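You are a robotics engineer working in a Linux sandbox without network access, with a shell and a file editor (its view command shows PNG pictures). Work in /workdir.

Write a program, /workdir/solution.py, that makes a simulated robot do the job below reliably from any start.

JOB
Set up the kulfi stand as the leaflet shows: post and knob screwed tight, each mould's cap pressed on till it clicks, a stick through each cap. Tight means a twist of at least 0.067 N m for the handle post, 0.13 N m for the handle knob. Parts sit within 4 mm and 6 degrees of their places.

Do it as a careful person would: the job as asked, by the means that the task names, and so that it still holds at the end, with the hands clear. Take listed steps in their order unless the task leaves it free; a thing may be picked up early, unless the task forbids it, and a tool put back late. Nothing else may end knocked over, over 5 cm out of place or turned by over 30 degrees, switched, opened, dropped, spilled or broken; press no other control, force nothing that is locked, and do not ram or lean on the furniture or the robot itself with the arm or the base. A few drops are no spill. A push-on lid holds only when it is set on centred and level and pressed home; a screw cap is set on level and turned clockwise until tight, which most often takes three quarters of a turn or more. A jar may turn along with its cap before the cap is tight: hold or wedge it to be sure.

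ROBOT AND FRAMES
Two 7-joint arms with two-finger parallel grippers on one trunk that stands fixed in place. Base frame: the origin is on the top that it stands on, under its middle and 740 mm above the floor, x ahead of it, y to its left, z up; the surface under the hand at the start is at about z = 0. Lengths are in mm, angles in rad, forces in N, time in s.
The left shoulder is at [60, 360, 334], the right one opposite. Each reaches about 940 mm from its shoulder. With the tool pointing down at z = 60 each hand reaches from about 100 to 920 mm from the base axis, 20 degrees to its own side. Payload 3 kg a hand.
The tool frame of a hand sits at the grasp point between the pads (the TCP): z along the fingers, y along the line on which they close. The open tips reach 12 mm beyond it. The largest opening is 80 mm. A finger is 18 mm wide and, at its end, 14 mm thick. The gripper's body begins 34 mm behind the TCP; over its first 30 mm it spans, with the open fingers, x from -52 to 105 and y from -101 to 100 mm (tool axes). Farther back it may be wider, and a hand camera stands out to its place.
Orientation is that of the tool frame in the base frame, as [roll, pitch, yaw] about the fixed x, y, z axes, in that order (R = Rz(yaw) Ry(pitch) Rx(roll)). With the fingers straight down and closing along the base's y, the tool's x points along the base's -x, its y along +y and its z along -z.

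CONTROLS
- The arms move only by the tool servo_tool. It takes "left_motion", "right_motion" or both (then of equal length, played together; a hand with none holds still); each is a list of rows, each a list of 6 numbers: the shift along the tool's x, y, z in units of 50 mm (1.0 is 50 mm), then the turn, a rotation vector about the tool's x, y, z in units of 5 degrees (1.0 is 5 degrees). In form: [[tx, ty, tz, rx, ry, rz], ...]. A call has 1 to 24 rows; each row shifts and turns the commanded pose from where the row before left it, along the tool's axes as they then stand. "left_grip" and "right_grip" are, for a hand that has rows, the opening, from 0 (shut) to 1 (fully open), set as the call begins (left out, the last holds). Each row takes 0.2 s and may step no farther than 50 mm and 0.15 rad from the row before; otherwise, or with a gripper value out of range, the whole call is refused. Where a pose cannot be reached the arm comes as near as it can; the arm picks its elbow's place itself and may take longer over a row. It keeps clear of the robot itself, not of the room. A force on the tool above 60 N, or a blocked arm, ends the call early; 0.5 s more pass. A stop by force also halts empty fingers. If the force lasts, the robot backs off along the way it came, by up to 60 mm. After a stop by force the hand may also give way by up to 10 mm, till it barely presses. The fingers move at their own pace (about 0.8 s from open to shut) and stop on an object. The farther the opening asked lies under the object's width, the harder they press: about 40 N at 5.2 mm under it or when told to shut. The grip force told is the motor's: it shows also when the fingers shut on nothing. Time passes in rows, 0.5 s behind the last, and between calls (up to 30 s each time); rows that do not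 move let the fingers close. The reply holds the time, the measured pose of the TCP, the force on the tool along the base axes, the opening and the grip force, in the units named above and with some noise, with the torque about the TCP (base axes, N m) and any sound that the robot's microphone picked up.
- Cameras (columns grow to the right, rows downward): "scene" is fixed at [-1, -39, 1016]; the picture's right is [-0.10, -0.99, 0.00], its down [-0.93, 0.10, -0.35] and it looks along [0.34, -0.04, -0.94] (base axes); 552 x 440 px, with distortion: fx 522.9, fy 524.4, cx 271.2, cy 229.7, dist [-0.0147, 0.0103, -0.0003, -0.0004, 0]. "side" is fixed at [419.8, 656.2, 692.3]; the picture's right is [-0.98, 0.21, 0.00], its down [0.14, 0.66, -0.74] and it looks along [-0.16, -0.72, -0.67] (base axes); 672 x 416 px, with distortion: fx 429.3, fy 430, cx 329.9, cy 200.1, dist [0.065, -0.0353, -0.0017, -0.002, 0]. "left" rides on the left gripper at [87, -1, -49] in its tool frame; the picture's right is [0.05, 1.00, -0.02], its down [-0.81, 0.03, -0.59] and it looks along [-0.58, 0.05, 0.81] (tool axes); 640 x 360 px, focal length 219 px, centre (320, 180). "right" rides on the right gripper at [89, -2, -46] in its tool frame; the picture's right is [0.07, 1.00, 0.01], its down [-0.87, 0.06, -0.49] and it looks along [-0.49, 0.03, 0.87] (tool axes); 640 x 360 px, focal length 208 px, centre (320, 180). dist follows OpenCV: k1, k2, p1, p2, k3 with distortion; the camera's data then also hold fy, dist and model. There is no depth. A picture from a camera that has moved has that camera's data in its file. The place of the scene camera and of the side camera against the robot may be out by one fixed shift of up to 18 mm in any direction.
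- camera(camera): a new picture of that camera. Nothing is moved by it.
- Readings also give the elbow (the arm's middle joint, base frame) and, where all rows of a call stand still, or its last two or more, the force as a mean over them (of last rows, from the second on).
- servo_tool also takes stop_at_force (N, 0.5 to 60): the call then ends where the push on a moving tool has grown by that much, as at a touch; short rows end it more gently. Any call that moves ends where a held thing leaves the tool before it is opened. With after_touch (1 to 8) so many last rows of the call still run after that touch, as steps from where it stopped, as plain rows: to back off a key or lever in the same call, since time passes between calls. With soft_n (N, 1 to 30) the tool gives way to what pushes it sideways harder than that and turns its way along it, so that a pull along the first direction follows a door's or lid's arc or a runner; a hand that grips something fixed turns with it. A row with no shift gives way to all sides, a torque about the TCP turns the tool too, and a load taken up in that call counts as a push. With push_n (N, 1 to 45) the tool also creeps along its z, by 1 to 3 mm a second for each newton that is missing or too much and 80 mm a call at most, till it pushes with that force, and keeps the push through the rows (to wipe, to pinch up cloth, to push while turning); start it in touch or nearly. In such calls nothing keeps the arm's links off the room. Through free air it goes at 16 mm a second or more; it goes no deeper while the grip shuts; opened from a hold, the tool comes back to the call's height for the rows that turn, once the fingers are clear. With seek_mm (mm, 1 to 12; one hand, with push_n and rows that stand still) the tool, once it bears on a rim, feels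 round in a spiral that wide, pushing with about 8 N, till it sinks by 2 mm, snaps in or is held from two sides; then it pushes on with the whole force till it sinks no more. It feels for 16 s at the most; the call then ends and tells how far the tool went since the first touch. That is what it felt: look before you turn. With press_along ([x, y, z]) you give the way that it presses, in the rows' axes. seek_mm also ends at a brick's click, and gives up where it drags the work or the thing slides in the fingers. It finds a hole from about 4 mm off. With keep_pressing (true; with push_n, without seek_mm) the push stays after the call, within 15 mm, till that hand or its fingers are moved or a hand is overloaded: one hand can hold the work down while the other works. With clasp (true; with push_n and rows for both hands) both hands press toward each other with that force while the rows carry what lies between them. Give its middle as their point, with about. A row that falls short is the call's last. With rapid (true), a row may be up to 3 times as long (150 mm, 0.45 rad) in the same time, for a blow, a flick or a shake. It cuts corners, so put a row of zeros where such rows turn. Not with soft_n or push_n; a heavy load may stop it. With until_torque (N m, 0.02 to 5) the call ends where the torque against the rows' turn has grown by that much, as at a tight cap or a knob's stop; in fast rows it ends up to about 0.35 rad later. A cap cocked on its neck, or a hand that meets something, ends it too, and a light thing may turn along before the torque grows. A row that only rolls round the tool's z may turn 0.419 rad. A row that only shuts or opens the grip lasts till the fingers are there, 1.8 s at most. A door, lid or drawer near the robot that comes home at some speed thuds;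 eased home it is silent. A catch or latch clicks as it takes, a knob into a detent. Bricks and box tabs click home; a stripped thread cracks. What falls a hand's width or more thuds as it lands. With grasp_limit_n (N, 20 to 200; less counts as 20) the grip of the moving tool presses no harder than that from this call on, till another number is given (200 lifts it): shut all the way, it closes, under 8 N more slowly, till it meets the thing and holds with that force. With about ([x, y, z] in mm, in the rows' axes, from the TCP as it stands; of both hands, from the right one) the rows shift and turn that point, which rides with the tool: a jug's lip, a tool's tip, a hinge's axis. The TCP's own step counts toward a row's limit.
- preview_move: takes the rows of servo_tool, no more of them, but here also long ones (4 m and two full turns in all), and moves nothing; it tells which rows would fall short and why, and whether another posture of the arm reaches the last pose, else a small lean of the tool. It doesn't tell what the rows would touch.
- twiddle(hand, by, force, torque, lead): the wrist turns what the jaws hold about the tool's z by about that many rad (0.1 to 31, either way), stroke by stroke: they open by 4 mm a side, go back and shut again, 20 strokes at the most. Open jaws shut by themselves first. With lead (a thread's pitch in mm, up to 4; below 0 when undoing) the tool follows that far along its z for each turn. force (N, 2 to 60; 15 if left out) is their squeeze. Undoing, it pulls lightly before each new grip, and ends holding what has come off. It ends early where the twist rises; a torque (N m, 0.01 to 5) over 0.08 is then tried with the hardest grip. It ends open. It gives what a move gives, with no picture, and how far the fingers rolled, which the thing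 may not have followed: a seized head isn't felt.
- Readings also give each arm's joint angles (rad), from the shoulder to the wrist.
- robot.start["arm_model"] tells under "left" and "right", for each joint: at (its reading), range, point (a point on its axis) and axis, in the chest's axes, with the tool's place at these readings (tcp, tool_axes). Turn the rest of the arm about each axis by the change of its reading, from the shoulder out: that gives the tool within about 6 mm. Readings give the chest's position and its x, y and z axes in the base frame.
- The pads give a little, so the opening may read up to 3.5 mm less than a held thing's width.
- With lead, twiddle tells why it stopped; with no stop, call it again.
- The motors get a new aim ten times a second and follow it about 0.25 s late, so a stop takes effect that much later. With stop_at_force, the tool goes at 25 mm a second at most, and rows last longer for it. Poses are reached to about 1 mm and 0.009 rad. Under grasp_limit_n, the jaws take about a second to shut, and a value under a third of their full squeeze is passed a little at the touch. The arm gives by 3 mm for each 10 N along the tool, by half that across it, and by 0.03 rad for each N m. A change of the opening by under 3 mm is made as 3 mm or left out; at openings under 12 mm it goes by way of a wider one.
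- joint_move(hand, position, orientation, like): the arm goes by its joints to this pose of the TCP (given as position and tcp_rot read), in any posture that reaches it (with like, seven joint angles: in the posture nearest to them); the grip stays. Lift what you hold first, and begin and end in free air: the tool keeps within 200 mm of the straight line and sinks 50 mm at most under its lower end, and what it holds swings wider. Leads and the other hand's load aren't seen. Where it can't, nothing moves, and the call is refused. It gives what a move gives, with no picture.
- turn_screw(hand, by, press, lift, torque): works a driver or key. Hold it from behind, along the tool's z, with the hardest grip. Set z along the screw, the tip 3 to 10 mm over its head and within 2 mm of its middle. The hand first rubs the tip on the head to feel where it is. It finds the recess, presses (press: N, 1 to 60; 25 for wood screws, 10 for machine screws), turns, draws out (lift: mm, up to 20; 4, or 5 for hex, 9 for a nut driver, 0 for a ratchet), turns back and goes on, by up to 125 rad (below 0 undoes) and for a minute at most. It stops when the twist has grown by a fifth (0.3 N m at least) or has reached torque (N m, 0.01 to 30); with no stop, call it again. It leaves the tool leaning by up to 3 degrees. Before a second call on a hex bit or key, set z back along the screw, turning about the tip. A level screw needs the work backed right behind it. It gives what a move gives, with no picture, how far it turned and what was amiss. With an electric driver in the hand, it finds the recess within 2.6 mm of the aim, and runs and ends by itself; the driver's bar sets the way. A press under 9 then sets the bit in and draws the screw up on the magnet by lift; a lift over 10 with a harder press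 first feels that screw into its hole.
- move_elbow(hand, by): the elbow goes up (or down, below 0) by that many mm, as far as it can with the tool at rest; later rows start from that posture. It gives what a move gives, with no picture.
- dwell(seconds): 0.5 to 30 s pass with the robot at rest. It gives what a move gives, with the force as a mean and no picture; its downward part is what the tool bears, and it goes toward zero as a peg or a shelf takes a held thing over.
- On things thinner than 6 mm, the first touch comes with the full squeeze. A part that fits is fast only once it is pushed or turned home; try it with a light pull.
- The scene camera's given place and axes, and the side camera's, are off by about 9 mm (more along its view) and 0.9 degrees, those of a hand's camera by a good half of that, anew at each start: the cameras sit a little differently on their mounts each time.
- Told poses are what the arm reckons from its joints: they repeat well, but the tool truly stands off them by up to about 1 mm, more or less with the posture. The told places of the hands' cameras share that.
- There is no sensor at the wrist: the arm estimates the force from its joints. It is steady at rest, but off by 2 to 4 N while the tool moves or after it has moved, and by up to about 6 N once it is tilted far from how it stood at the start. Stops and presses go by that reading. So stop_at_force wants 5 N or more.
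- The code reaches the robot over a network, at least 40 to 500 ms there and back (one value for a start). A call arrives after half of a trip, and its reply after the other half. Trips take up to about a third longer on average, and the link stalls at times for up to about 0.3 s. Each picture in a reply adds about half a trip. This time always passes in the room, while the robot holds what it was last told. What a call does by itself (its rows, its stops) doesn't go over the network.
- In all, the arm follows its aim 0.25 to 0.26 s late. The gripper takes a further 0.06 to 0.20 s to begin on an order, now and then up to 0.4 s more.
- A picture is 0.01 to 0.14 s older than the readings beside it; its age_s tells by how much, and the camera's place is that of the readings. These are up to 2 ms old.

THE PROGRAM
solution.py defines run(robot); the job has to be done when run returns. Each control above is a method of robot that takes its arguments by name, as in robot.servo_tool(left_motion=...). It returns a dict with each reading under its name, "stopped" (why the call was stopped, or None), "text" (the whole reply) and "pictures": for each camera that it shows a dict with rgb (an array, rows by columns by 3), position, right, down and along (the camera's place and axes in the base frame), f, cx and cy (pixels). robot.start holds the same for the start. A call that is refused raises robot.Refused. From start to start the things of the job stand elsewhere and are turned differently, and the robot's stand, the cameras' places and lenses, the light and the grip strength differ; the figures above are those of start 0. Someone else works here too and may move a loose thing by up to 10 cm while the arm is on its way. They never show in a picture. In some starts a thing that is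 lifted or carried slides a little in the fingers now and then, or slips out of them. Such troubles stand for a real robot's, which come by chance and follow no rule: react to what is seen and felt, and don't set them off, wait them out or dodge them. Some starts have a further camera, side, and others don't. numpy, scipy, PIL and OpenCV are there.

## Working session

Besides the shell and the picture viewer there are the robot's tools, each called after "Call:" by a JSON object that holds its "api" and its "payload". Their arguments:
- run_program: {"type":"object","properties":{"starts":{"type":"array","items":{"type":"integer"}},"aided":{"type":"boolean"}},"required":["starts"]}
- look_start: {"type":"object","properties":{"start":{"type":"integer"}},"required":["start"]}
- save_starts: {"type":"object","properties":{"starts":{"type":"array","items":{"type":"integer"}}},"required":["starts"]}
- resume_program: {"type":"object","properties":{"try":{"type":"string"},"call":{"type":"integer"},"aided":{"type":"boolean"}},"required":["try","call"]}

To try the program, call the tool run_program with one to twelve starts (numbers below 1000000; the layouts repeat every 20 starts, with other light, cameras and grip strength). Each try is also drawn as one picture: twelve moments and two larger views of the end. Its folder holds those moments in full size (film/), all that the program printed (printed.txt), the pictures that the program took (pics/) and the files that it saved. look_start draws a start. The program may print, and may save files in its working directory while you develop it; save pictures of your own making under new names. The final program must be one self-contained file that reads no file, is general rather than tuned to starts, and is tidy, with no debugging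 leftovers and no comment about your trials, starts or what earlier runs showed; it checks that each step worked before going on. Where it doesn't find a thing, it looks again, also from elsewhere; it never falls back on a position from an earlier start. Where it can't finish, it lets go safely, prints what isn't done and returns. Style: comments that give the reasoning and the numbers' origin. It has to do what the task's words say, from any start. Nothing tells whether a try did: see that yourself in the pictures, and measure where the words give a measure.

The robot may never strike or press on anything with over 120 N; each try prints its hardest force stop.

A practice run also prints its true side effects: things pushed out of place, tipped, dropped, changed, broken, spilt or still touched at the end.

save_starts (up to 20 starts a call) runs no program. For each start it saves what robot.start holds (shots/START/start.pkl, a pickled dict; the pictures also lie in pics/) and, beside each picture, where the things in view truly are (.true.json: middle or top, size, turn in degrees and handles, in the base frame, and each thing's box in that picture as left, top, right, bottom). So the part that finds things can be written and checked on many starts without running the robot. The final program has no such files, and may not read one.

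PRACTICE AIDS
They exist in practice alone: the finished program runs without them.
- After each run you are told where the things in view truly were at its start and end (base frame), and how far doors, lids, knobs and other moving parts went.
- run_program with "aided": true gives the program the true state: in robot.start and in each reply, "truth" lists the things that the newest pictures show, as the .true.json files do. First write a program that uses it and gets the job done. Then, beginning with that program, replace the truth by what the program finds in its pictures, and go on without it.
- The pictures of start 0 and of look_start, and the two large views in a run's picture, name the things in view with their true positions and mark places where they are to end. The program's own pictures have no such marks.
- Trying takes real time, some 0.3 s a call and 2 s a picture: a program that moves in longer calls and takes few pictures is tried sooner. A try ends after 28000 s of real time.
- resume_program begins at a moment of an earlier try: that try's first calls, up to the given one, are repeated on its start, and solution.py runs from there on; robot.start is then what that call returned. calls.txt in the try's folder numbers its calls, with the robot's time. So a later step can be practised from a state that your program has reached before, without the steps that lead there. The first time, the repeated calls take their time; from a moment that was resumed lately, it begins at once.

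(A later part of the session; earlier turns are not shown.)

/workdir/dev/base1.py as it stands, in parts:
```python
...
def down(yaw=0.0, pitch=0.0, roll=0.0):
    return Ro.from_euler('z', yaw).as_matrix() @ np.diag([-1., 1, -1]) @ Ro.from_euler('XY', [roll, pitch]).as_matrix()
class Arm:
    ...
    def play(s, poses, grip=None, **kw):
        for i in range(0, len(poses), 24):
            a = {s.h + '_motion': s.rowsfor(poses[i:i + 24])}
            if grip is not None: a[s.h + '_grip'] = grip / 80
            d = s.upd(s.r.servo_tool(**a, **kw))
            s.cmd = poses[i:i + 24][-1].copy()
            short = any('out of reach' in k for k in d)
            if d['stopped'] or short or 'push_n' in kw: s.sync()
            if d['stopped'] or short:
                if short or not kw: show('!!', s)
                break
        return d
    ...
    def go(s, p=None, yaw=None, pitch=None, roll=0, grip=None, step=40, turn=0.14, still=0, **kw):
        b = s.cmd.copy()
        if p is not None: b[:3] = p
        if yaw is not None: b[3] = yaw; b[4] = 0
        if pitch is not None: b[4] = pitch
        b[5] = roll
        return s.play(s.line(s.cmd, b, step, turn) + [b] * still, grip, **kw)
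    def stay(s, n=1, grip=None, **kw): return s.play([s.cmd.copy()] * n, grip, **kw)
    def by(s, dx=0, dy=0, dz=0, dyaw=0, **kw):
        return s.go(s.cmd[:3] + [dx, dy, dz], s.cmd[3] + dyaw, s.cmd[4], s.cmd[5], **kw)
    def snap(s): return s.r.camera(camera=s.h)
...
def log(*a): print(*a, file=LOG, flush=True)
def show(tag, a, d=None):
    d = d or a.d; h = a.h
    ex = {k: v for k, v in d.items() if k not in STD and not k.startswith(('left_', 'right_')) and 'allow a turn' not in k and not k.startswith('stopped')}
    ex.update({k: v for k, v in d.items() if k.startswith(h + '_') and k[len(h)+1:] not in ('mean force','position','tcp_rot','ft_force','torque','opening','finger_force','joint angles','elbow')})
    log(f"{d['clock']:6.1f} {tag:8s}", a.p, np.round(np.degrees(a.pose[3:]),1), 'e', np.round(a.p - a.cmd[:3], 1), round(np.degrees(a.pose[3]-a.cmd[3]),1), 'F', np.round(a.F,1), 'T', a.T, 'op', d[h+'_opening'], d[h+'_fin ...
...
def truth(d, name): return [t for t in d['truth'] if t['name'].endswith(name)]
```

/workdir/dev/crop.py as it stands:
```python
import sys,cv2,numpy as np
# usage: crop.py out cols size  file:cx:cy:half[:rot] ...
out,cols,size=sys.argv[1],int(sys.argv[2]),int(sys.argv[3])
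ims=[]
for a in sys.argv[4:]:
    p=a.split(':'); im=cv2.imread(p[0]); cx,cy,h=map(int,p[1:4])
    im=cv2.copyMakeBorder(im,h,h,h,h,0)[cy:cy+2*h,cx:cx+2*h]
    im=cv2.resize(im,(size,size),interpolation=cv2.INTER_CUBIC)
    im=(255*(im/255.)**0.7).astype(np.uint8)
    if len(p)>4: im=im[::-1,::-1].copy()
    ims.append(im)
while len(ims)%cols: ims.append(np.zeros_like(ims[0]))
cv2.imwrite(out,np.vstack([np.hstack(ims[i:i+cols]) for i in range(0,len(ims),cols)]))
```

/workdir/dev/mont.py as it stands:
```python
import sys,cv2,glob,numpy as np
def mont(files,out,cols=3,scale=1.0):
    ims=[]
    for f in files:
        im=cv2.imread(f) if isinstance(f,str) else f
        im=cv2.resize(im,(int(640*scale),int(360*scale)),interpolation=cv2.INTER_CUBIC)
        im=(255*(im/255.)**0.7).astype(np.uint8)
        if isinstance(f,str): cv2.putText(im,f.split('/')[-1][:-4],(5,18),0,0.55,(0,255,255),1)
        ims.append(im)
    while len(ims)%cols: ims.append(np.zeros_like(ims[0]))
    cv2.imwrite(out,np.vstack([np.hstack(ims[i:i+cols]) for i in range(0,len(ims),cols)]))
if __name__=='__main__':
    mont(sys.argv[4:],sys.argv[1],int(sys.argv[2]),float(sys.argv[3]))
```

```bash
cd /workdir; dev/lg;  D=$(ls -d runs/* | tail -1); python3 dev/mont.py v/a.png 2 1.5 $(ls $D/pics/*right.png | tail -4)
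```

```text
/workdir/runs/010_start3 05:20
 237.4 !! [359.4 -348. 227.9] [53.7 -30.4 -0.1] e [0. 0. 0.] 0.0 F [0.9 -0.2 3.6] T [-0.04 0.3 0.1] op 80.1 0.0 {'right hand out of reach, approached as far as the arm can': 'row 8 (row 8: joint 4 at its end (1 is at the shoulder); short by 7.0 mm and 0.035 ra
 237.4 R [359.4 -348. 227.9] [53.7 -30.4 -0.1] e [0. 0. 0.] 0.0 F [0.9 -0.2 3.6] T [-0.04 0.3 0.1] op 80.1 0.0 {'right hand out of reach, approached as far as the arm can': 'row 8 (row 8: joint 4 at its end (1 is at the shoulder); short by 7.0 mm and 0.035 rad
 239.1 L [330. 0.2 262.2] [-0.5 0.2 -0.5] e [0. 0.2 2.2] -0.5 F [-0. 0.4 -1.1] T [-0.15 0.1 0.] op 80.1 0.0 
 243.2 L [330.1 0.2 261.9] [-90.4 0.4 0.1] e [0.1 0.2 1.9] -0.4 F [0.7 -0.2 -0.4] T [0.06 0.13 -0.06] op 80.1 0.0 
 245.9 L [330.1 0.2 261.9] [-90.4 0.4 0.1] e [0.1 0.2 1.9] -0.4 F [0.8 -0.3 -0.5] T [0.08 0.13 -0.05] op 9.9 0.0 
 250.1 L [329.9 0.1 262.3] [-180.5 0.1 0.4] e [-0.1 0.1 2.3] -0.6 F [-0.4 0.7 -1.3] T [-0.07 -0.02 0.07] op 9.9 0.0 
 251.8 !! [377. -423.4 259.6] [30.4 -17.4 -0.4] e [0. 0. 0.] 0.0 F [1. -1.3 1.6] T [0.35 0.28 0.03] op 80.1 0.1 {'right hand out of reach, approached as far as the arm can': 'row 4 (row 4: the arm would meet the other arm; short by 12.0 mm and 0.07 rad)'}
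 263.0 !! [337.3 -112. 201.] [-127.5 0.4 0.2] e [0. 0. 0.] 0.0 F [0. 1.7 -0.7] T [-0.17 0.01 0.] op 79.8 0.2 {'left hand out of reach, approached as far as the arm can': 'row 17 (row 17: joint 1 at its end (1 is at the shoulder); short by 7.0 mm and 0.105 rad)
 263.9 !! [336.9 -111.7 200.2] [-127.3 0.5 0.3] e [0. 0. 0.] 0.0 F [0.7 0.7 -0.5] T [-0.1 0.02 0.03] op 79.8 0.1 {'left hand out of reach, approached as far as the arm can': 'row 1 (row 1: joint 1 at its end (1 is at the shoulder); short by 8.0 mm and 0.0 rad)
-56 0 contact at none up to 66 [0.7 0.7 -0.5] [284. -160.]
 264.7 !! [336.8 -111.8 200.2] [-127.4 0.5 0.3] e [0. 0. 0.] 0.0 F [0.3 0.6 -0.2] T [-0.07 -0.04 0.03] op 79.8 0.1 {'left hand out of reach, approached as far as the arm can': 'row 1 (row 1: joint 1 at its end (1 is at the shoulder); short by 27.0 mm and 0.0 r
 265.9 !! [338.3 -112.7 200.4] [-128.3 0.1 0.1] e [0. 0. 0.] 0.0 F [0.3 1.1 -0.7] T [-0.13 0.02 0.04] op 79.8 0.0 {'left hand out of reach, approached as far as the arm can': 'row 1 (row 1: joint 1 at its end (1 is at the shoulder); short by 8.0 mm and 0.122 r
 266.8 !! [338.5 -112.4 198.9] [-128.2 0.2 0.1] e [0. 0. 0.] 0.0 F [-0.2 1.4 -1.2] T [-0.14 -0.08 0.05] op 79.8 0.0 {'left hand out of reach, approached as far as the arm can': 'row 1 (row 1: joint 1 at its end (1 is at the shoulder); short by 9.0 mm and 0.0 r
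-46 0 contact at none up to 66 [-0.2 1.4 -1.2] [284. -160.]
 267.7 !! [338.5 -112.5 199.] [-128.2 0.2 0.1] e [0. 0. 0.] 0.0 F [-0.1 1.3 -1.3] T [-0.12 -0.07 0.04] op 79.8 0.0 {'left hand out of reach, approached as far as the arm can': 'row 1 (row 1: joint 1 at its end (1 is at the shoulder); short by 27.0 mm and 0.0 r
 268.8 !! [338.4 -112.6 199.1] [-128.8 0.1 0.1] e [0. 0. 0.] 0.0 F [-1.4 -0.8 -1.8] T [0.12 -0.14 0.06] op 79.8 0.0 {'left hand out of reach, approached as far as the arm can': 'row 1 (row 1: joint 1 at its end (1 is at the shoulder); short by 8.0 mm and 0.122
 269.6 !! [339.5 -112.8 198.] [-128.7 0.2 0.1] e [0. 0. 0.] 0.0 F [-2.6 0.3 -2.] T [0.06 -0.26 0.01] op 79.8 0.1 {'left hand out of reach, approached as far as the arm can': 'row 1 (row 1: joint 1 at its end (1 is at the shoulder); short by 9.0 mm and 0.0 rad)
-36 0 contact at none up to 66 [-2.6 0.3 -2.] [284. -160.]
 270.5 !! [339.5 -112.9 198.1] [-128.7 0.1 0.1] e [0. 0. 0.] 0.0 F [-2.7 0.2 -1.9] T [0.07 -0.28 0.03] op 79.8 0.1 {'left hand out of reach, approached as far as the arm can': 'row 1 (row 1: joint 1 at its end (1 is at the shoulder); short by 28.0 mm and 0.0 r
 271.7 !! [339.2 -113.1 197.5] [-129.6 0.2 -0.2] e [0. 0. 0.] 0.0 F [-1.9 0.9 -1.5] T [-0.08 -0.19 0.] op 79.8 0.0 {'left hand out of reach, approached as far as the arm can': 'row 1 (row 1: joint 1 at its end (1 is at the shoulder); short by 8.0 mm and 0.122 
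 272.6 !! [339.1 -113. 196.7] [-129.6 0.2 -0.2] e [0. 0. 0.] 0.0 F [-0.9 0.4 -0.7] T [-0.02 -0.08 0.05] op 79.8 0.1 {'left hand out of reach, approached as far as the arm can': 'row 1 (row 1: joint 1 at its end (1 is at the shoulder); short by 9.0 mm and 0.0 r
-30 0 contact at none up to 66 [-0.9 0.4 -0.7] [284. -160.]
 273.4 !! [339.1 -113. 196.7] [-129.6 0.2 -0.2] e [0. 0. 0.] 0.0 F [-0.5 0.3 -0.7] T [-0.02 -0.05 0.05] op 79.8 0.0 {'left hand out of reach, approached as far as the arm can': 'row 1 (row 1: joint 1 at its end (1 is at the shoulder); short by 29.0 mm and 0.0 
 274.5 !! [340.3 -113.3 196.9] [-130.1 -0.3 -0.4] e [0. 0. 0.] 0.0 F [-1.4 0.6 -0.6] T [0. -0.13 0.04] op 79.8 0.0 {'left hand out of reach, approached as far as the arm can': 'row 1 (row 1: joint 1 at its end (1 is at the shoulder); short by 9.0 mm and 0.105 
 275.4 !! [340.4 -113.4 196.1] [-130.1 -0.2 -0.3] e [0. 0. 0.] 0.0 F [-1.2 1.3 -0.5] T [-0.1 -0.15 0.08] op 79.8 0.0 {'left hand out of reach, approached as far as the arm can': 'row 1 (row 1: joint 1 at its end (1 is at the shoulder); short by 9.0 mm and 0.0 
-24 0 contact at none up to 66 [-1.2 1.3 -0.5] [284. -160.]
 276.2 !! [340.4 -113.5 196.1] [-130.1 -0.3 -0.4] e [0. 0. 0.] 0.0 F [-1.2 1.4 -0.5] T [-0.12 -0.14 0.08] op 79.8 0.1 {'left hand out of reach, approached as far as the arm can': 'row 1 (row 1: joint 1 at its end (1 is at the shoulder); short by 30.0 mm and 0.
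 277.4 !! [340.1 -114.2 196.2] [-131. -0.3 -0.4] e [0. 0. 0.] 0.0 F [-0.6 2.4 -1.3] T [-0.12 -0.07 0.06] op 79.8 0.1 {'left hand out of reach, approached as far as the arm can': 'row 1 (row 1: joint 1 at its end (1 is at the shoulder); short by 9.0 mm and 0.10
 278.3 !! [340.3 -114.2 194.9] [-131. -0.2 -0.4] e [0. 0. 0.] 0.0 F [-1.1 2.3 -1.] T [-0.22 -0.11 0.04] op 79.8 0.1 {'left hand out of reach, approached as far as the arm can': 'row 1 (row 1: joint 1 at its end (1 is at the shoulder); short by 8.0 mm and 0.0 r
-18 0 contact at none up to 66 [-1.1 2.3 -1.] [284. -160.]
 279.2 !! [340.2 -114.3 195.] [-131. -0.3 -0.4] e [0. 0. 0.] 0.0 F [-1. 2.1 -1.] T [-0.2 -0.09 0.02] op 79.8 0.1 {'left hand out of reach, approached as far as the arm can': 'row 1 (row 1: joint 1 at its end (1 is at the shoulder); short by 31.0 mm and 0.0 rad
 281.0 !! [341.2 -114.7 188.8] [-147.7 -0.2 -1.] e [0. 0. 0.] 0.0 F [-0.6 -2. -0.8] T [0.24 -0.09 0.1] op 79.8 0.0 {'left hand out of reach, approached as far as the arm can': 'row 4 (row 4: joint 1 at its end (1 is at the shoulder); short by 2.0 mm and 0.052 
 281.9 !! [341.4 -113.7 183.9] [-147.8 -0.2 -0.9] e [0. 0. 0.] 0.0 F [-1.3 0.6 -0.9] T [0.01 -0.17 0.03] op 79.8 0.1 {'left hand out of reach, approached as far as the arm can': 'row 1 (row 1: joint 1 at its end (1 is at the shoulder); short by 5.0 mm and 0.0 
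-46 40 contact at none up to 66 [-1.3 0.6 -0.9] [284. -160.]
 282.8 !! [341.4 -113.8 183.9] [-147.8 -0.2 -0.9] e [0. 0. 0.] 0.0 F [0. 0.1 0.] T [0.03 -0.05 0.07] op 79.8 0.0 {'left hand out of reach, approached as far as the arm can': 'row 1 (row 1: joint 1 at its end (1 is at the shoulder); short by 15.0 mm and 0.017 r
 284.1 !! [341.4 -113.8 183.9] [-147.8 -0.2 -0.9] e [0. 0. 0.] 0.0 F [0.1 0. -0.1] T [0.04 -0.04 0.06] op 79.8 0.0 {'left hand out of reach, approached as far as the arm can': 'row 1 (row 1: joint 1 at its end (1 is at the shoulder); short by 17.0 mm and 0.105
 284.9 !! [342.2 -113.9 182.7] [-147.8 -0.3 -0.9] e [0. 0. 0.] 0.0 F [0. 0.7 -1.9] T [-0.1 -0.03 0.02] op 79.8 0.0 {'left hand out of reach, approached as far as the arm can': 'row 1 (row 1: joint 1 at its end (1 is at the shoulder); short by 9.0 mm and 0.0 ra
-46 -40 contact at none up to 66 [0. 0.7 -1.9] [284. -160.]
 285.8 !! [342.2 -114. 182.8] [-147.8 -0.2 -0.9] e [0. 0. 0.] 0.0 F [-0.2 0.7 -1.6] T [-0.08 -0.03 0.02] op 79.8 0.1 {'left hand out of reach, approached as far as the arm can': 'row 1 (row 1: joint 1 at its end (1 is at the shoulder); short by 29.0 mm and 0.0
 287.0 !! [340.7 -114. 182.7] [-150.4 0. -1.2] e [0. 0. 0.] 0.0 F [0.8 0.2 -0.2] T [0.02 0.05 0.11] op 79.8 0.2 {'left hand out of reach, approached as far as the arm can': 'row 1 (row 1: joint 1 at its end (1 is at the shoulder); short by 4.0 mm and 0.052 rad
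 287.8 !! [340.7 -114.1 177.7] [-150.4 -0.1 -1.2] e [0. 0. 0.] 0.0 F [0.1 -0.3 -0.4] T [0.03 0.02 0.1] op 79.8 0.1 {'left hand out of reach, approached as far as the arm can': 'row 1 (row 1: joint 1 at its end (1 is at the shoulder); short by 5.0 mm and 0.0 ra
-36 40 contact at none up to 66 [0.1 -0.3 -0.4] [284. -160.]
 288.7 !! [339.8 -113.8 177.5] [-150.4 0. -1.1] e [0. 0. 0.] 0.0 F [-0.6 0.1 -1.9] T [0.03 -0.2 0.08] op 79.8 0.1 {'left hand out of reach, approached as far as the arm can': 'row 1 (row 1: joint 1 at its end (1 is at the shoulder); short by 21.0 mm and 0.017 
 290.0 !! [339.9 -113.8 177.6] [-150.4 0. -1.2] e [0. 0. 0.] 0.0 F [-0.7 0.1 -2.1] T [0.03 -0.21 0.07] op 79.8 0.2 {'left hand out of reach, approached as far as the arm can': 'row 1 (row 1: joint 1 at its end (1 is at the shoulder); short by 22.0 mm and 0.122
 290.9 !! [340.9 -114.2 177.7] [-150.4 0. -1.2] e [0. 0. 0.] 0.0 F [-0.4 0.3 -1.8] T [0.06 -0.09 0.08] op 79.8 0.1 {'left hand out of reach, approached as far as the arm can': 'row 1 (row 1: joint 1 at its end (1 is at the shoulder); short by 9.0 mm and 0.0 ra
-36 -40 contact at none up to 66 [-0.4 0.3 -1.8] [284. -160.]
 291.8 !! [340.9 -114.2 177.7] [-150.4 -0.1 -1.2] e [0. 0. 0.] 0.0 F [-0.4 0. -1.8] T [0.08 -0.09 0.08] op 79.8 0.1 {'left hand out of reach, approached as far as the arm can': 'row 1 (row 1: joint 1 at its end (1 is at the shoulder); short by 29.0 mm and 0.0 
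-28 80 contact at none up to 66 [2.2 1.6 0.3] [284. -160.]
 300.7 !! [312.2 -107.5 174.4] [-179.5 0. -0.1] e [0. 0. 0.] 0.0 F [-2.3 0.8 -1.4] T [-0.04 -0.29 0.07] op 79.8 0.0 {'left hand out of reach, approached as far as the arm can': 'row 1 (row 1: joint 1 at its end (1 is at the shoulder); short by 13.0 mm and 0.0 
 301.6 !! [312. -107.2 174.4] [-179.5 0. -0.2] e [0. 0. 0.] 0.0 F [-2.4 0.6 -1.4] T [-0.04 -0.3 0.07] op 79.8 0.1 {'left hand out of reach, approached as far as the arm can': 'row 1 (row 1: joint 1 at its end (1 is at the shoulder); short by 10.0 mm and 0.0 ra
-28 -80 contact at none up to 66 [-2.4 0.6 -1.4] [284. -160.]
 302.5 !! [312. -107.2 174.3] [-179.5 0. -0.2] e [0. 0. 0.] 0.0 F [-2.4 0.6 -1.5] T [-0.02 -0.29 0.07] op 79.8 0.1 {'left hand out of reach, approached as far as the arm can': 'row 1 (row 1: joint 1 at its end (1 is at the shoulder); short by 33.0 mm and 0.0 r
 303.6 !! [313.4 -107.6 175.2] [-175.2 0. -0.2] e [0. 0. 0.] 0.0 F [-2.2 0.6 -0.4] T [-0.05 -0.17 -0.03] op 79.8 0.1 {'left hand out of reach, approached as far as the arm can': 'row 1 (row 1: joint 1 at its end (1 is at the shoulder); short by 3.0 mm and 0.07
 304.4 !! [312.8 -108.6 174.1] [-175.3 0. -0.3] e [0. 0. 0.] 0.0 F [-1. 0.2 0.1] T [-0.04 -0.06 0.02] op 79.8 0.1 {'left hand out of reach, approached as far as the arm can': 'row 1 (row 1: joint 1 at its end (1 is at the shoulder); short by 8.0 mm and 0.0 rad
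0 0 contact at none up to 66 [-1. 0.2 0.1] [284. -160.]
 305.3 !! [312.8 -108.6 174.1] [-175.3 0. -0.3] e [0. 0. 0.] 0.0 F [-1.3 0.1 -0.1] T [-0.02 -0.09 0.03] op 79.8 0.0 {'left hand out of reach, approached as far as the arm can': 'row 1 (row 1: joint 1 at its end (1 is at the shoulder); short by 29.0 mm and 0.0 
 306.4 !! [314.5 -108.5 174.9] [-170.9 0.3 -0.6] e [0. 0. 0.] 0.0 F [0.3 0.7 -0.5] T [-0.03 0.09 0.01] op 79.8 0.0 {'left hand out of reach, approached as far as the arm can': 'row 1 (row 1: joint 1 at its end (1 is at the shoulder); short by 3.0 mm and 0.07 r
 307.3 !! [314.2 -108.7 173.7] [-170.9 0.4 -0.5] e [0. 0. 0.] 0.0 F [-0.8 0. 0.] T [0.09 -0.05 -0.01] op 79.8 0.2 {'left hand out of reach, approached as far as the arm can': 'row 1 (row 1: joint 1 at its end (1 is at the shoulder); short by 9.0 mm and 0.0 rad
24 0 contact at none up to 66 [-0.8 0. 0.] [284. -160.]
 308.2 !! [314.2 -108.6 173.7] [-170.9 0.4 -0.5] e [0. 0. 0.] 0.0 F [-0.9 -0.1 -0.2] T [0.08 -0.05 0.] op 79.8 0.1 {'left hand out of reach, approached as far as the arm can': 'row 1 (row 1: joint 1 at its end (1 is at the shoulder); short by 26.0 mm and 0.0 r
 309.3 !! [316.7 -109.3 174.2] [-166.6 0.1 -0.7] e [0. 0. 0.] 0.0 F [-1.1 2.7 -1.1] T [-0.29 -0.09 0.] op 79.8 0.1 {'left hand out of reach, approached as far as the arm can': 'row 1 (row 1: joint 1 at its end (1 is at the shoulder); short by 3.0 mm and 0.052 
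 310.2 !! [317. -109.8 172.9] [-166.6 0.1 -0.7] e [0. 0. 0.] 0.0 F [0.1 3. 0.] T [-0.23 0.05 0.05] op 79.8 0.0 {'left hand out of reach, approached as far as the arm can': 'row 1 (row 1: joint 1 at its end (1 is at the shoulder); short by 9.0 mm and 0.0 rad)'}
34 0 contact at none up to 66 [0.1 3. 0.] [284. -160.]
 311.0 !! [316.9 -109.8 172.9] [-166.6 0.1 -0.8] e [0. 0. 0.] 0.0 F [0.2 2.7 0.1] T [-0.2 0.05 0.06] op 79.8 0.1 {'left hand out of reach, approached as far as the arm can': 'row 1 (row 1: joint 1 at its end (1 is at the shoulder); short by 25.0 mm and 0.0 rad
 312.1 !! [319.2 -110.7 173.4] [-162.3 0.3 -1.1] e [0. 0. 0.] 0.0 F [-1.3 -0.5 -1.3] T [0.11 -0.18 0.] op 79.8 0.1 {'left hand out of reach, approached as far as the arm can': 'row 1 (row 1: joint 1 at its end (1 is at the shoulder); short by 3.0 mm and 0.07 r
 313.0 !! [319.3 -110.5 172.6] [-162.3 0.2 -1.] e [0. 0. 0.] 0.0 F [-0.4 -0.3 -1.] T [0.03 -0.08 0.04] op 79.8 0.0 {'left hand out of reach, approached as far as the arm can': 'row 1 (row 1: joint 1 at its end (1 is at the shoulder); short by 9.0 mm and 0.0 ra
50 0 contact at none up to 66 [-0.4 -0.3 -1.] [284. -160.]
 313.9 !! [319.2 -110.5 172.6] [-162.3 0.2 -1.] e [0. 0. 0.] 0.0 F [-0.6 -0.3 -1.] T [0.02 -0.08 0.03] op 79.8 0.0 {'left hand out of reach, approached as far as the arm can': 'row 1 (row 1: joint 1 at its end (1 is at the shoulder); short by 26.0 mm and 0.017
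 315.0 !! [322.6 -110.9 173.] [-158.1 0.1 -1.1] e [0. 0. 0.] 0.0 F [-2. 0.4 -0.3] T [0.01 -0.12 0.07] op 79.8 0.0 {'left hand out of reach, approached as far as the arm can': 'row 1 (row 1: joint 1 at its end (1 is at the shoulder); short by 2.0 mm and 0.052 r
 316.0 !! [323.8 -111.1 172.2] [-158.1 0.1 -1.1] e [0. 0. 0.] 0.0 F [-1.9 1.8 -1.5] T [-0.09 -0.09 0.07] op 79.8 0.1 {'left hand out of reach, approached as far as the arm can': 'row 1 (row 1: joint 1 at its end (1 is at the shoulder); short by 9.0 mm and 0.0 
70 0 contact at none up to 66 [-1.9 1.8 -1.5] [284. -160.]
 316.9 !! [325.2 -112. 172.5] [-157.6 0.1 -1.1] e [0. 0. 0.] 0.0 F [-1.2 0.2 -0.6] T [0.06 -0.05 0.01] op 79.8 0.1 {'left hand out of reach, approached as far as the arm can': 'row 1 (row 1: joint 1 at its end (1 is at the shoulder); short by 27.0 mm and 0.017
 318.0 !! [328.1 -112.3 172.4] [-153.6 0.4 -1.4] e [0. 0. 0.] 0.0 F [0. 1.1 0.5] T [-0.11 0.11 0.] op 79.8 0.2 {'left hand out of reach, approached as far as the arm can': 'row 1 (row 1: joint 1 at its end (1 is at the shoulder); short by 2.0 mm and 0.07 rad)'
 318.9 !! [328. -112.6 172.] [-153.6 0.5 -1.4] e [0. 0. 0.] 0.0 F [-0.3 0.5 0.7] T [0. -0.04 -0.01] op 79.8 0.2 {'left hand out of reach, approached as far as the arm can': 'row 1 (row 1: joint 1 at its end (1 is at the shoulder); short by 8.0 mm and 0.0 rad)'
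85 0 contact at none up to 66 [-0.3 0.5 0.7] [284. -160.]
 319.8 !! [330.4 -112.4 172.4] [-153.1 0.1 -1.8] e [0. 0. 0.] 0.0 F [0. -0.6 -1.2] T [0.12 0. 0.07] op 79.8 0.1 {'left hand out of reach, approached as far as the arm can': 'row 1 (row 1: joint 1 at its end (1 is at the shoulder); short by 30.0 mm and 0.017 ra
 320.9 !! [334.1 -113.1 172.5] [-148.9 0. -1.8] e [0. 0. 0.] 0.0 F [-1.7 -0.6 -1.5] T [0.05 -0.29 0.1] op 79.8 0.1 {'left hand out of reach, approached as far as the arm can': 'row 1 (row 1: joint 1 at its end (1 is at the shoulder); short by 2.0 mm and 0.052 
 321.8 !! [335.9 -113.6 171.3] [-149. 0.1 -1.8] e [0. 0. 0.] 0.0 F [-1.8 0.9 0.3] T [-0.12 -0.15 0.07] op 79.8 0.1 {'left hand out of reach, approached as far as the arm can': 'row 1 (row 1: joint 1 at its end (1 is at the shoulder); short by 7.0 mm and 0.0 ra
100 0 contact at none up to 66 [-1.8 0.9 0.3] [284. -160.]
 322.7 !! [337.5 -114.1 170.5] [-148.5 0.1 -1.8] e [0. 0. 0.] 0.0 F [-2. 0.9 -0.1] T [-0.07 -0.15 0.14] op 79.8 0.1 {'left hand out of reach, approached as far as the arm can': 'row 1 (row 1: joint 1 at its end (1 is at the shoulder); short by 32.0 mm and 0.01
 323.9 !! [340.6 -114. 171.] [-145.2 0.1 -1.8] e [0. 0. 0.] 0.0 F [-1.6 0.9 -1.8] T [-0.08 -0.21 0.] op 79.8 0.0 {'left hand out of reach, approached as far as the arm can': 'row 1 (row 1: joint 1 at its end (1 is at the shoulder); short by 2.0 mm and 0.087 ra
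 324.7 !! [342.4 -114.8 169.8] [-145.3 0.1 -1.7] e [0. 0. 0.] 0.0 F [-1. -0.3 -2.] T [0.02 -0.12 0.09] op 79.8 0.0 {'left hand out of reach, approached as far as the arm can': 'row 1 (row 1: joint 1 at its end (1 is at the shoulder); short by 7.0 mm and 0.0 ra
112 0 contact at none up to 66 [-1. -0.3 -2.] [284. -160.]
 325.6 !! [344.7 -114.6 170.2] [-144.8 -0. -1.8] e [0. 0. 0.] 0.0 F [-2.7 1.7 -0.4] T [-0.18 -0.29 0.01] op 79.8 0.2 {'left hand out of reach, approached as far as the arm can': 'row 1 (row 1: joint 1 at its end (1 is at the shoulder); short by 34.0 mm and 0.0
 326.7 !! [346.3 -115.5 170.2] [-142.8 0. -1.8] e [0. 0. 0.] 0.0 F [-1.4 0.7 -0.2] T [-0.01 -0.08 0.] op 79.8 0.2 {'left hand out of reach, approached as far as the arm can': 'row 1 (row 1: joint 1 at its end (1 is at the shoulder); short by 3.0 mm and 0.087 r
 327.6 !! [346.5 -115.3 169.1] [-142.8 0. -1.8] e [0. 0. 0.] 0.0 F [-0.4 0.1 -1.2] T [0.1 0.03 0.02] op 79.8 0.2 {'left hand out of reach, approached as far as the arm can': 'row 1 (row 1: joint 1 at its end (1 is at the shoulder); short by 9.0 mm and 0.0 rad)
85 22 contact at none up to 66 [-0.4 0.1 -1.2] [284. -160.]
 328.4 !! [346.3 -115.3 169.1] [-142.8 0. -1.8] e [0. 0. 0.] 0.0 F [-0.5 0.1 -1.1] T [0.11 0.03 0.01] op 79.8 0.0 {'left hand out of reach, approached as far as the arm can': 'row 1 (row 1: joint 1 at its end (1 is at the shoulder); short by 35.0 mm and 0.017 
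 329.6 !! [348.3 -115. 170.] [-138.6 0. -1.8] e [0. 0. 0.] 0.0 F [-0.3 1. 1.2] T [-0.07 -0.09 0.03] op 79.8 0.1 {'left hand out of reach, approached as far as the arm can': 'row 1 (row 1: joint 1 at its end (1 is at the shoulder); short by 1.0 mm and 0.07 rad)
 330.8 !! [350.8 -115.3 160.8] [-138.6 -0.4 -2.1] e [0. 0. 0.] 0.0 F [-1.8 0.8 -0.3] T [-0.03 -0.18 0.08] op 79.8 0.0 {'left hand out of reach, approached as far as the arm can': 'row 2 (row 2: joint 1 at its end (1 is at the shoulder); short by 10.0 mm and 0.
85 -22 contact at none up to 66 [-1.8 0.8 -0.3] [284. -160.]
 331.7 !! [350.9 -115.3 160.8] [-138.6 -0.4 -2.1] e [0. 0. 0.] 0.0 F [-1.8 0.4 -0.4] T [-0.01 -0.18 0.09] op 79.8 0.0 {'left hand out of reach, approached as far as the arm can': 'row 1 (row 1: joint 1 at its end (1 is at the shoulder); short by 32.0 mm and 0.
 332.8 !! [351.7 -115.8 160.8] [-137.4 -0.4 -2.1] e [0. 0. 0.] 0.0 F [-2.1 1.7 0.1] T [-0.12 -0.24 -0.02] op 79.8 0.0 {'left hand out of reach, approached as far as the arm can': 'row 1 (row 1: joint 1 at its end (1 is at the shoulder); short by 7.0 mm and 0.1
 333.7 !! [351.8 -115.8 160.9] [-137.4 -0.4 -2.1] e [0. 0. 0.] 0.0 F [-1.8 1.6 0.1] T [-0.1 -0.22 -0.02] op 79.8 0.0 {'left hand out of reach, approached as far as the arm can': 'row 1 (row 1: joint 1 at its end (1 is at the shoulder); short by 9.0 mm and 0.0 
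0 66 contact at none up to 66 [-1.8 1.6 0.1] [284. -160.]
 334.6 !! [351.7 -115.8 160.9] [-137.4 -0.4 -2.1] e [0. 0. 0.] 0.0 F [-2. 1.6 0.2] T [-0.11 -0.22 -0.03] op 79.8 0.0 {'left hand out of reach, approached as far as the arm can': 'row 1 (row 1: joint 1 at its end (1 is at the shoulder); short by 33.0 mm and 0.0
 335.7 !! [352.5 -116.3 160.9] [-135.9 -0.4 -2.1] e [0. 0. 0.] 0.0 F [-1.3 3.1 0.] T [-0.27 -0.16 -0.02] op 79.8 0.1 {'left hand out of reach, approached as far as the arm can': 'row 1 (row 1: joint 1 at its end (1 is at the shoulder); short by 8.0 mm and 0.10
 336.6 !! [352.5 -116.3 160.9] [-135.9 -0.4 -2.1] e [0. 0. 0.] 0.0 F [-1.4 3.1 -0.2] T [-0.27 -0.18 -0.01] op 79.8 0.0 {'left hand out of reach, approached as far as the arm can': 'row 1 (row 1: joint 1 at its end (1 is at the shoulder); short by 10.0 mm and 0
0 76 contact at none up to 66 [-1.4 3.1 -0.2] [284. -160.]
 337.5 !! [352.5 -116.3 160.9] [-135.9 -0.4 -2.1] e [0. 0. 0.] 0.0 F [-1.1 3.1 -0.1] T [-0.27 -0.14 -0.01] op 79.8 0.0 {'left hand out of reach, approached as far as the arm can': 'row 1 (row 1: joint 1 at its end (1 is at the shoulder); short by 35.0 mm and 0
 338.6 !! [353.2 -116.5 160.4] [-135.4 -0.4 -2.1] e [0. 0. 0.] 0.0 F [-1. 1.9 -0.4] T [-0.13 -0.2 0.09] op 79.8 0.1 {'left hand out of reach, approached as far as the arm can': 'row 1 (row 1: joint 1 at its end (1 is at the shoulder); short by 9.0 mm and 0.122
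 339.5 !! [353.2 -116.5 160.4] [-135.4 -0.4 -2.1] e [0. 0. 0.] 0.0 F [-1.1 2. -0.4] T [-0.15 -0.21 0.1] op 79.8 0.0 {'left hand out of reach, approached as far as the arm can': 'row 1 (row 1: joint 1 at its end (1 is at the shoulder); short by 9.0 mm and 0.0 r
0 90 contact at none up to 66 [-1.1 2. -0.4] [284. -160.]
 340.4 !! [353.3 -116.5 160.4] [-135.4 -0.4 -2.1] e [0. 0. 0.] 0.0 F [-1. 1.8 -0.4] T [-0.12 -0.19 0.1] op 79.8 0.1 {'left hand out of reach, approached as far as the arm can': 'row 1 (row 1: joint 1 at its end (1 is at the shoulder); short by 38.0 mm and 0.01
 341.5 !! [353.2 -116.5 160.3] [-134.9 -0.4 -2.1] e [0. 0. 0.] 0.0 F [-1.4 1.7 0.3] T [-0.09 -0.2 0.02] op 79.8 0.2 {'left hand out of reach, approached as far as the arm can': 'row 1 (row 1: joint 1 at its end (1 is at the shoulder); short by 9.0 mm and 0.122
 342.4 !! [353.2 -116.5 160.3] [-134.9 -0.4 -2.1] e [0. 0. 0.] 0.0 F [-1.4 1.9 0.3] T [-0.14 -0.2 0.03] op 79.8 0.0 {'left hand out of reach, approached as far as the arm can': 'row 1 (row 1: joint 1 at its end (1 is at the shoulder); short by 10.0 mm and 0.0 
0 100 contact at none up to 66 [-1.4 1.9 0.3] [284. -160.]
 343.2 !! [353.2 -116.5 160.4] [-134.9 -0.4 -2.1] e [0. 0. 0.] 0.0 F [-1.3 1.7 0.2] T [-0.11 -0.2 0.04] op 79.8 0.1 {'left hand out of reach, approached as far as the arm can': 'row 1 (row 1: joint 1 at its end (1 is at the shoulder); short by 40.0 mm and 0.01
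 344.3 !! [352.4 -116.2 160.5] [-134.4 -0.9 -2.3] e [0. 0. 0.] 0.0 F [-0.8 1. -1.2] T [-0.05 -0.1 0.05] op 79.8 0.1 {'left hand out of reach, approached as far as the arm can': 'row 1 (row 1: joint 1 at its end (1 is at the shoulder); short by 10.0 mm and 0.12
 345.2 !! [352.5 -116.1 160.6] [-134.4 -0.9 -2.3] e [0. 0. 0.] 0.0 F [-0.5 0.9 -1.1] T [-0.05 -0.08 0.05] op 79.8 0.1 {'left hand out of reach, approached as far as the arm can': 'row 1 (row 1: joint 1 at its end (1 is at the shoulder); short by 10.0 mm and 0.
0 108 contact at none up to 66 [-0.5 0.9 -1.1] [284. -160.]
 346.1 !! [352.5 -116.1 160.6] [-134.4 -0.9 -2.3] e [0. 0. 0.] 0.0 F [-0.7 0.9 -1.1] T [-0.05 -0.09 0.04] op 79.8 0.0 {'left hand out of reach, approached as far as the arm can': 'row 1 (row 1: joint 1 at its end (1 is at the shoulder); short by 33.0 mm and 0.
```

View /workdir/v/a.png

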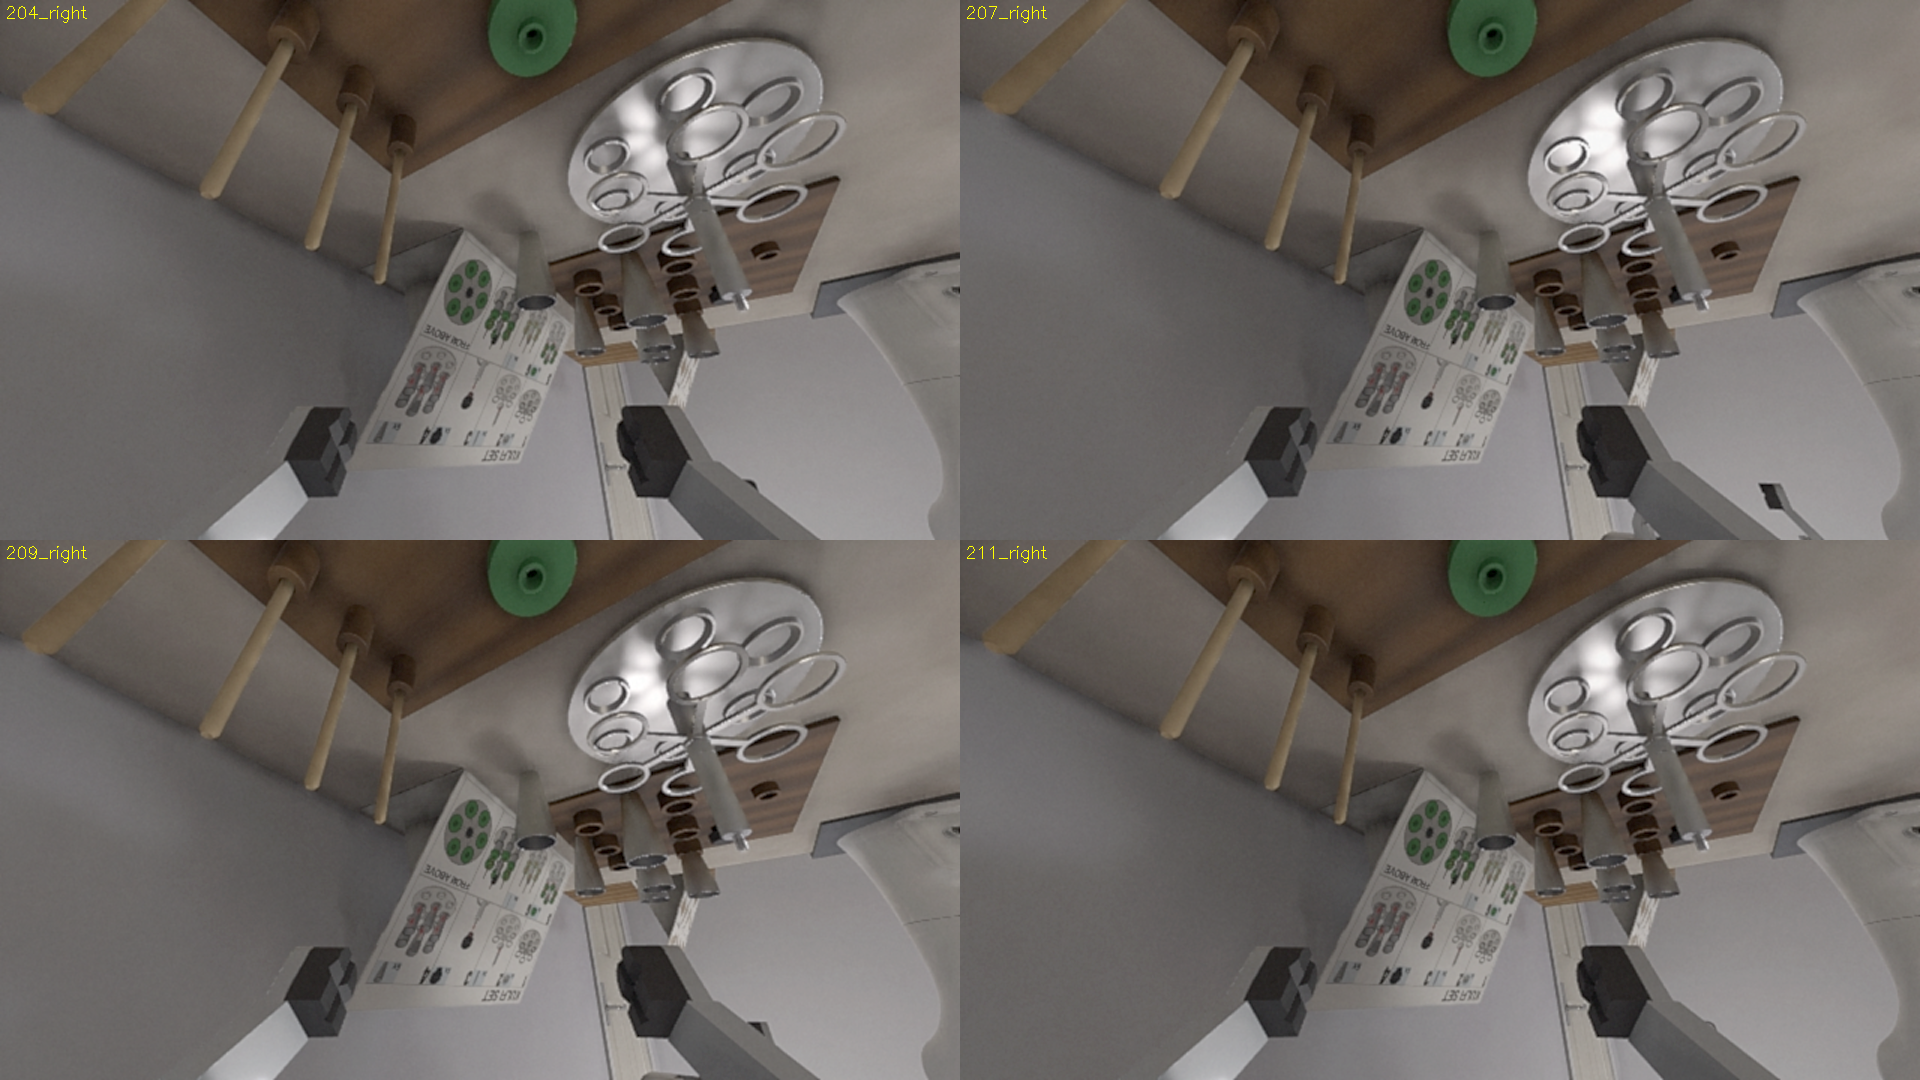

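```bash
cd /workdir && python3 - <<'EOF'
s=open('dev/base1.py').read()
s=s.replace("if short or not kw: show('!!', s)\n","if short or not kw: show('!!', s); log(s.d[s.h+'_joint angles']); raise SystemExit\n")
open('dev/base1.py','w').write(s)
EOF
sed -i 's/| cut -c1-${1:-260};/| cut -c1-${1:-230} | tail -${2:-70};/' dev/lg
cat dev/base1.py > solution.py; cat >> solution.py <<'EOF'
def run(robot):
    L, R = Arm(robot, 'left'), Arm(robot, 'right')
    L.cmd[:] = [285, -160, 111, L.cmd[3], 0, 0]
    L.by(dz=6.3); L.stay(grip=80); L.by(dz=60, still=2); show('up', L)
    for x, y in [(-56, 0), (-46, 0), (-36, 0), (-30, 0), (-24, 0), (-18, 0), (-46, 40), (-46, -40), (-36, 40), (-36, -40), (-28, 80), (-28, -80), (0, 0), (24, 0), (34, 0), (50, 0), (70, 0), (85, 0), (100, 0), (112, 0), (85, 22), (85, -22), (0, 66), (0, 76), (0, 90), (0, 100), (0, 108)]:
        d = L.snap(); t = (truth(d, 'post') or truth(robot.camera(camera='scene'), 'stand'))[0]; S = np.array(t['centre'][:2]); top = 146
        yaw = -1.2 if x >= 0 else -3.14
        p = S - (down(yaw) @ [x, y, 0])[:2]
        L.go([*p, 175], yaw, still=1)
        d = L.go([*p, 80], step=10, stop_at_force=6)
        log(x, y, 'contact at', round(top - L.p[2], 1) if d['stopped'] else 'none up to 66', L.F, S, np.round(L.d['left_joint angles'], 1))
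        L.go([*p, 175])
EOF
```

```text
(no output)
```

Call:
{"api": "resume_program", "payload": {"try": "008_start3", "call": 163, "aided": true}}

```text
start 3: the program ran to its end; ended at 425 s after 111 calls; force stops 0; side effects: none; picture: runs/011_start3/film.png
truly, at the start (base frame, mm): kulfi stand middle [285.0, -160.0, 30.0], turned -96.0 degrees; kulfi mould middle [337.0, 195.0, 48.0], turned 80.0 degrees; kulfi stick middle [445.0, -333.0, 72.0], turned 84.0 degrees; kulfi mould middle [386.0, 109.0, 48.0], turned -118.0 degrees; kulfi stick middle [440.0, -376.0, 72.0], turned 84.0 degrees; kulfi mould middle [366.0, -22.0, 48.0], turned -111.0 degrees; kulfi stick middle [436.0, -418.0, 72.0], turned 84.0 degrees; kulfi mould middle [407.0, 182.0, 48.0], turned 136.0 degrees; kulfi stick middle [432.0, -460.0, 72.0], turned 84.0 degrees; kulfi mould middle [470.0, 65.0, 48.0], turned 132.0 degrees; kulfi stick middle [428.0, -503.0, 72.0], turned 84.0 degrees; kulfi mould middle [451.0, -133.0, 39.0], turned -150.0 degrees; kulfi stick middle [423.0, -545.0, 72.0], turned 84.0 degrees; handle post middle [247.0, 43.0, 49.0], turned 14.0 degrees; handle knob middle [287.0, 156.0, 16.0], turned 76.0 degrees; kulfi mould cap middle [234.0, -362.0, 12.0], turned -10.0 degrees
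truly, at the end (base frame, mm): kulfi stand middle [285.0, -160.0, 30.0], turned -104.0 degrees; kulfi stick middle [445.0, -333.0, 72.0], turned 84.0 degrees; kulfi mould middle [386.0, 109.0, 48.0], turned -118.0 degrees; kulfi stick middle [440.0, -376.0, 72.0], turned 84.0 degrees; kulfi mould middle [366.0, -22.0, 48.0], turned -111.0 degrees; kulfi stick middle [436.0, -418.0, 72.0], turned 84.0 degrees; kulfi mould middle [407.0, 182.0, 48.0], turned 136.0 degrees; kulfi stick middle [432.0, -460.0, 72.0], turned 84.0 degrees; kulfi mould middle [470.0, 65.0, 48.0], turned 132.0 degrees; kulfi stick middle [428.0, -503.0, 72.0], turned 84.0 degrees; kulfi mould middle [451.0, -133.0, 39.0], turned -150.0 degrees; kulfi stick middle [423.0, -545.0, 72.0], turned 84.0 degrees; handle post middle [285.0, -160.0, 100.0], turned -114.0 degrees; handle knob middle [287.0, 156.0, 16.0], turned 76.0 degrees; kulfi mould cap middle [234.0, -362.0, 12.0], turned -10.0 degrees; kulfi mould cap middle [193.0, -601.0, 4.0], turned -93.0 degrees
```

```bash
cd /workdir; dev/lg 200 35; python3 dev/crop.py v/a.png 3 450 shots/1/pics/000_side.png:275:90:75 shots/14/pics/000_side.png:160:75:70 shots/19/pics/000_side.png:240:75:60
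```

```text
/workdir/runs/011_start3 05:25
 233.2 up [284.1 -160. 177.7] [-26.7 -0.1 -0.] e [-0.9 0. 0.4] -0.5 F [-0.4 -0.8 -1.] T [0.16 0.05 -0.03] op 80.1 0.1 
-56 0 contact at 57.8 [0.1 -0.8 -0.2] [284. -160.] [0.4 0.6 0.7 2. -0.6 0.7 -1.7]
-46 0 contact at 45.9 [1. 0.6 0.5] [284. -160.] [0.4 0.6 0.7 2.1 -0.6 0.7 -1.6]
-36 0 contact at 46.0 [-0.9 -0.2 0.4] [284. -161.] [0.4 0.6 0.7 2.1 -0.6 0.7 -1.6]
-30 0 contact at 45.8 [-2.1 0.5 1.5] [284. -161.] [0.4 0.6 0.7 2.1 -0.6 0.7 -1.6]
-24 0 contact at 47.9 [-2.1 -1.6 -0.3] [284. -161.] [0.4 0.6 0.7 2.1 -0.6 0.7 -1.6]
-18 0 contact at 35.7 [-2. -0.1 0.6] [284. -161.] [0.4 0.6 0.7 2.1 -0.6 0.7 -1.6]
-46 40 contact at none up to 66 [-0.9 1.7 -1.2] [284. -161.] [0.3 0.6 0.7 2.2 -0.7 0.6 -1.6]
-46 -40 contact at none up to 66 [-1.5 1.3 -1.3] [284. -161.] [0.5 0.7 0.7 1.9 -0.7 0.7 -1.6]
-36 40 contact at none up to 66 [-0.9 0.5 -0.5] [284. -161.] [0.3 0.6 0.7 2.2 -0.7 0.6 -1.6]
-36 -40 contact at none up to 66 [-1.6 0.6 0.4] [284. -161.] [0.5 0.7 0.7 1.9 -0.7 0.7 -1.6]
-28 80 contact at none up to 66 [0.8 -1.1 -0.2] [284. -161.] [0.3 0.5 0.7 2.3 -0.6 0.5 -1.6]
-28 -80 contact at none up to 66 [-0.6 1. -1.4] [284. -161.] [0.6 0.8 0.7 1.8 -0.7 0.8 -1.6]
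0 0 contact at 35.0 [-1.6 1.8 1.] [284. -161.] [0.7 0.4 0.5 2.1 -0.3 0.6 0.2]
24 0 contact at 49.1 [-0.8 1.6 -0.3] [284. -161.] [0.7 0.5 0.4 2.1 -0.4 0.6 0.2]
34 0 contact at none up to 66 [-1.9 0.4 0.5] [284. -161.] [0.8 0.6 0.4 2. -0.4 0.6 0.2]
50 0 contact at none up to 66 [-1.3 0.3 1.] [284. -161.] [0.8 0.6 0.4 1.9 -0.4 0.7 0.2]
70 0 contact at none up to 66 [0.2 0.2 -0.2] [284. -161.] [0.8 0.7 0.4 1.9 -0.4 0.7 0.2]
85 0 contact at 55.5 [-1. 0.9 -1.8] [284. -161.] [0.8 0.7 0.4 1.8 -0.4 0.7 0.2]
100 0 contact at 54.4 [-1.1 0. -0.8] [284. -161.] [0.8 0.7 0.4 1.7 -0.4 0.8 0.2]
112 0 contact at none up to 66 [-1.7 -0.8 -0.7] [284. -161.] [0.8 0.8 0.4 1.7 -0.4 0.8 0.2]
85 22 contact at none up to 66 [-1.5 -0.9 -1.] [284. -161.] [0.8 0.7 0.4 1.8 -0.4 0.7 0.2]
85 -22 contact at none up to 66 [-0.5 -0.1 -0.7] [284. -161.] [0.8 0.7 0.4 1.8 -0.4 0.7 0.2]
0 66 contact at 27.0 [-2.7 -0.1 -0.9] [284. -161.] [0.8 0.4 0.5 2.1 -0.3 0.6 0.3]
0 76 contact at 35.1 [-0.9 0.2 0.4] [284. -160.] [0.8 0.5 0.5 2.1 -0.3 0.6 0.3]
0 90 contact at 35.2 [-0.9 1.6 2.1] [284. -160.] [0.8 0.5 0.5 2.1 -0.3 0.6 0.4]
0 100 contact at 42.5 [-0.7 -0.2 -0.8] [284. -160.] [0.9 0.5 0.5 2.1 -0.4 0.6 0.4]
0 108 contact at none up to 66 [-0.5 -0.7 -0.7] [284. -160.] [0.9 0.5 0.4 2.1 -0.4 0.6 0.4]
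```

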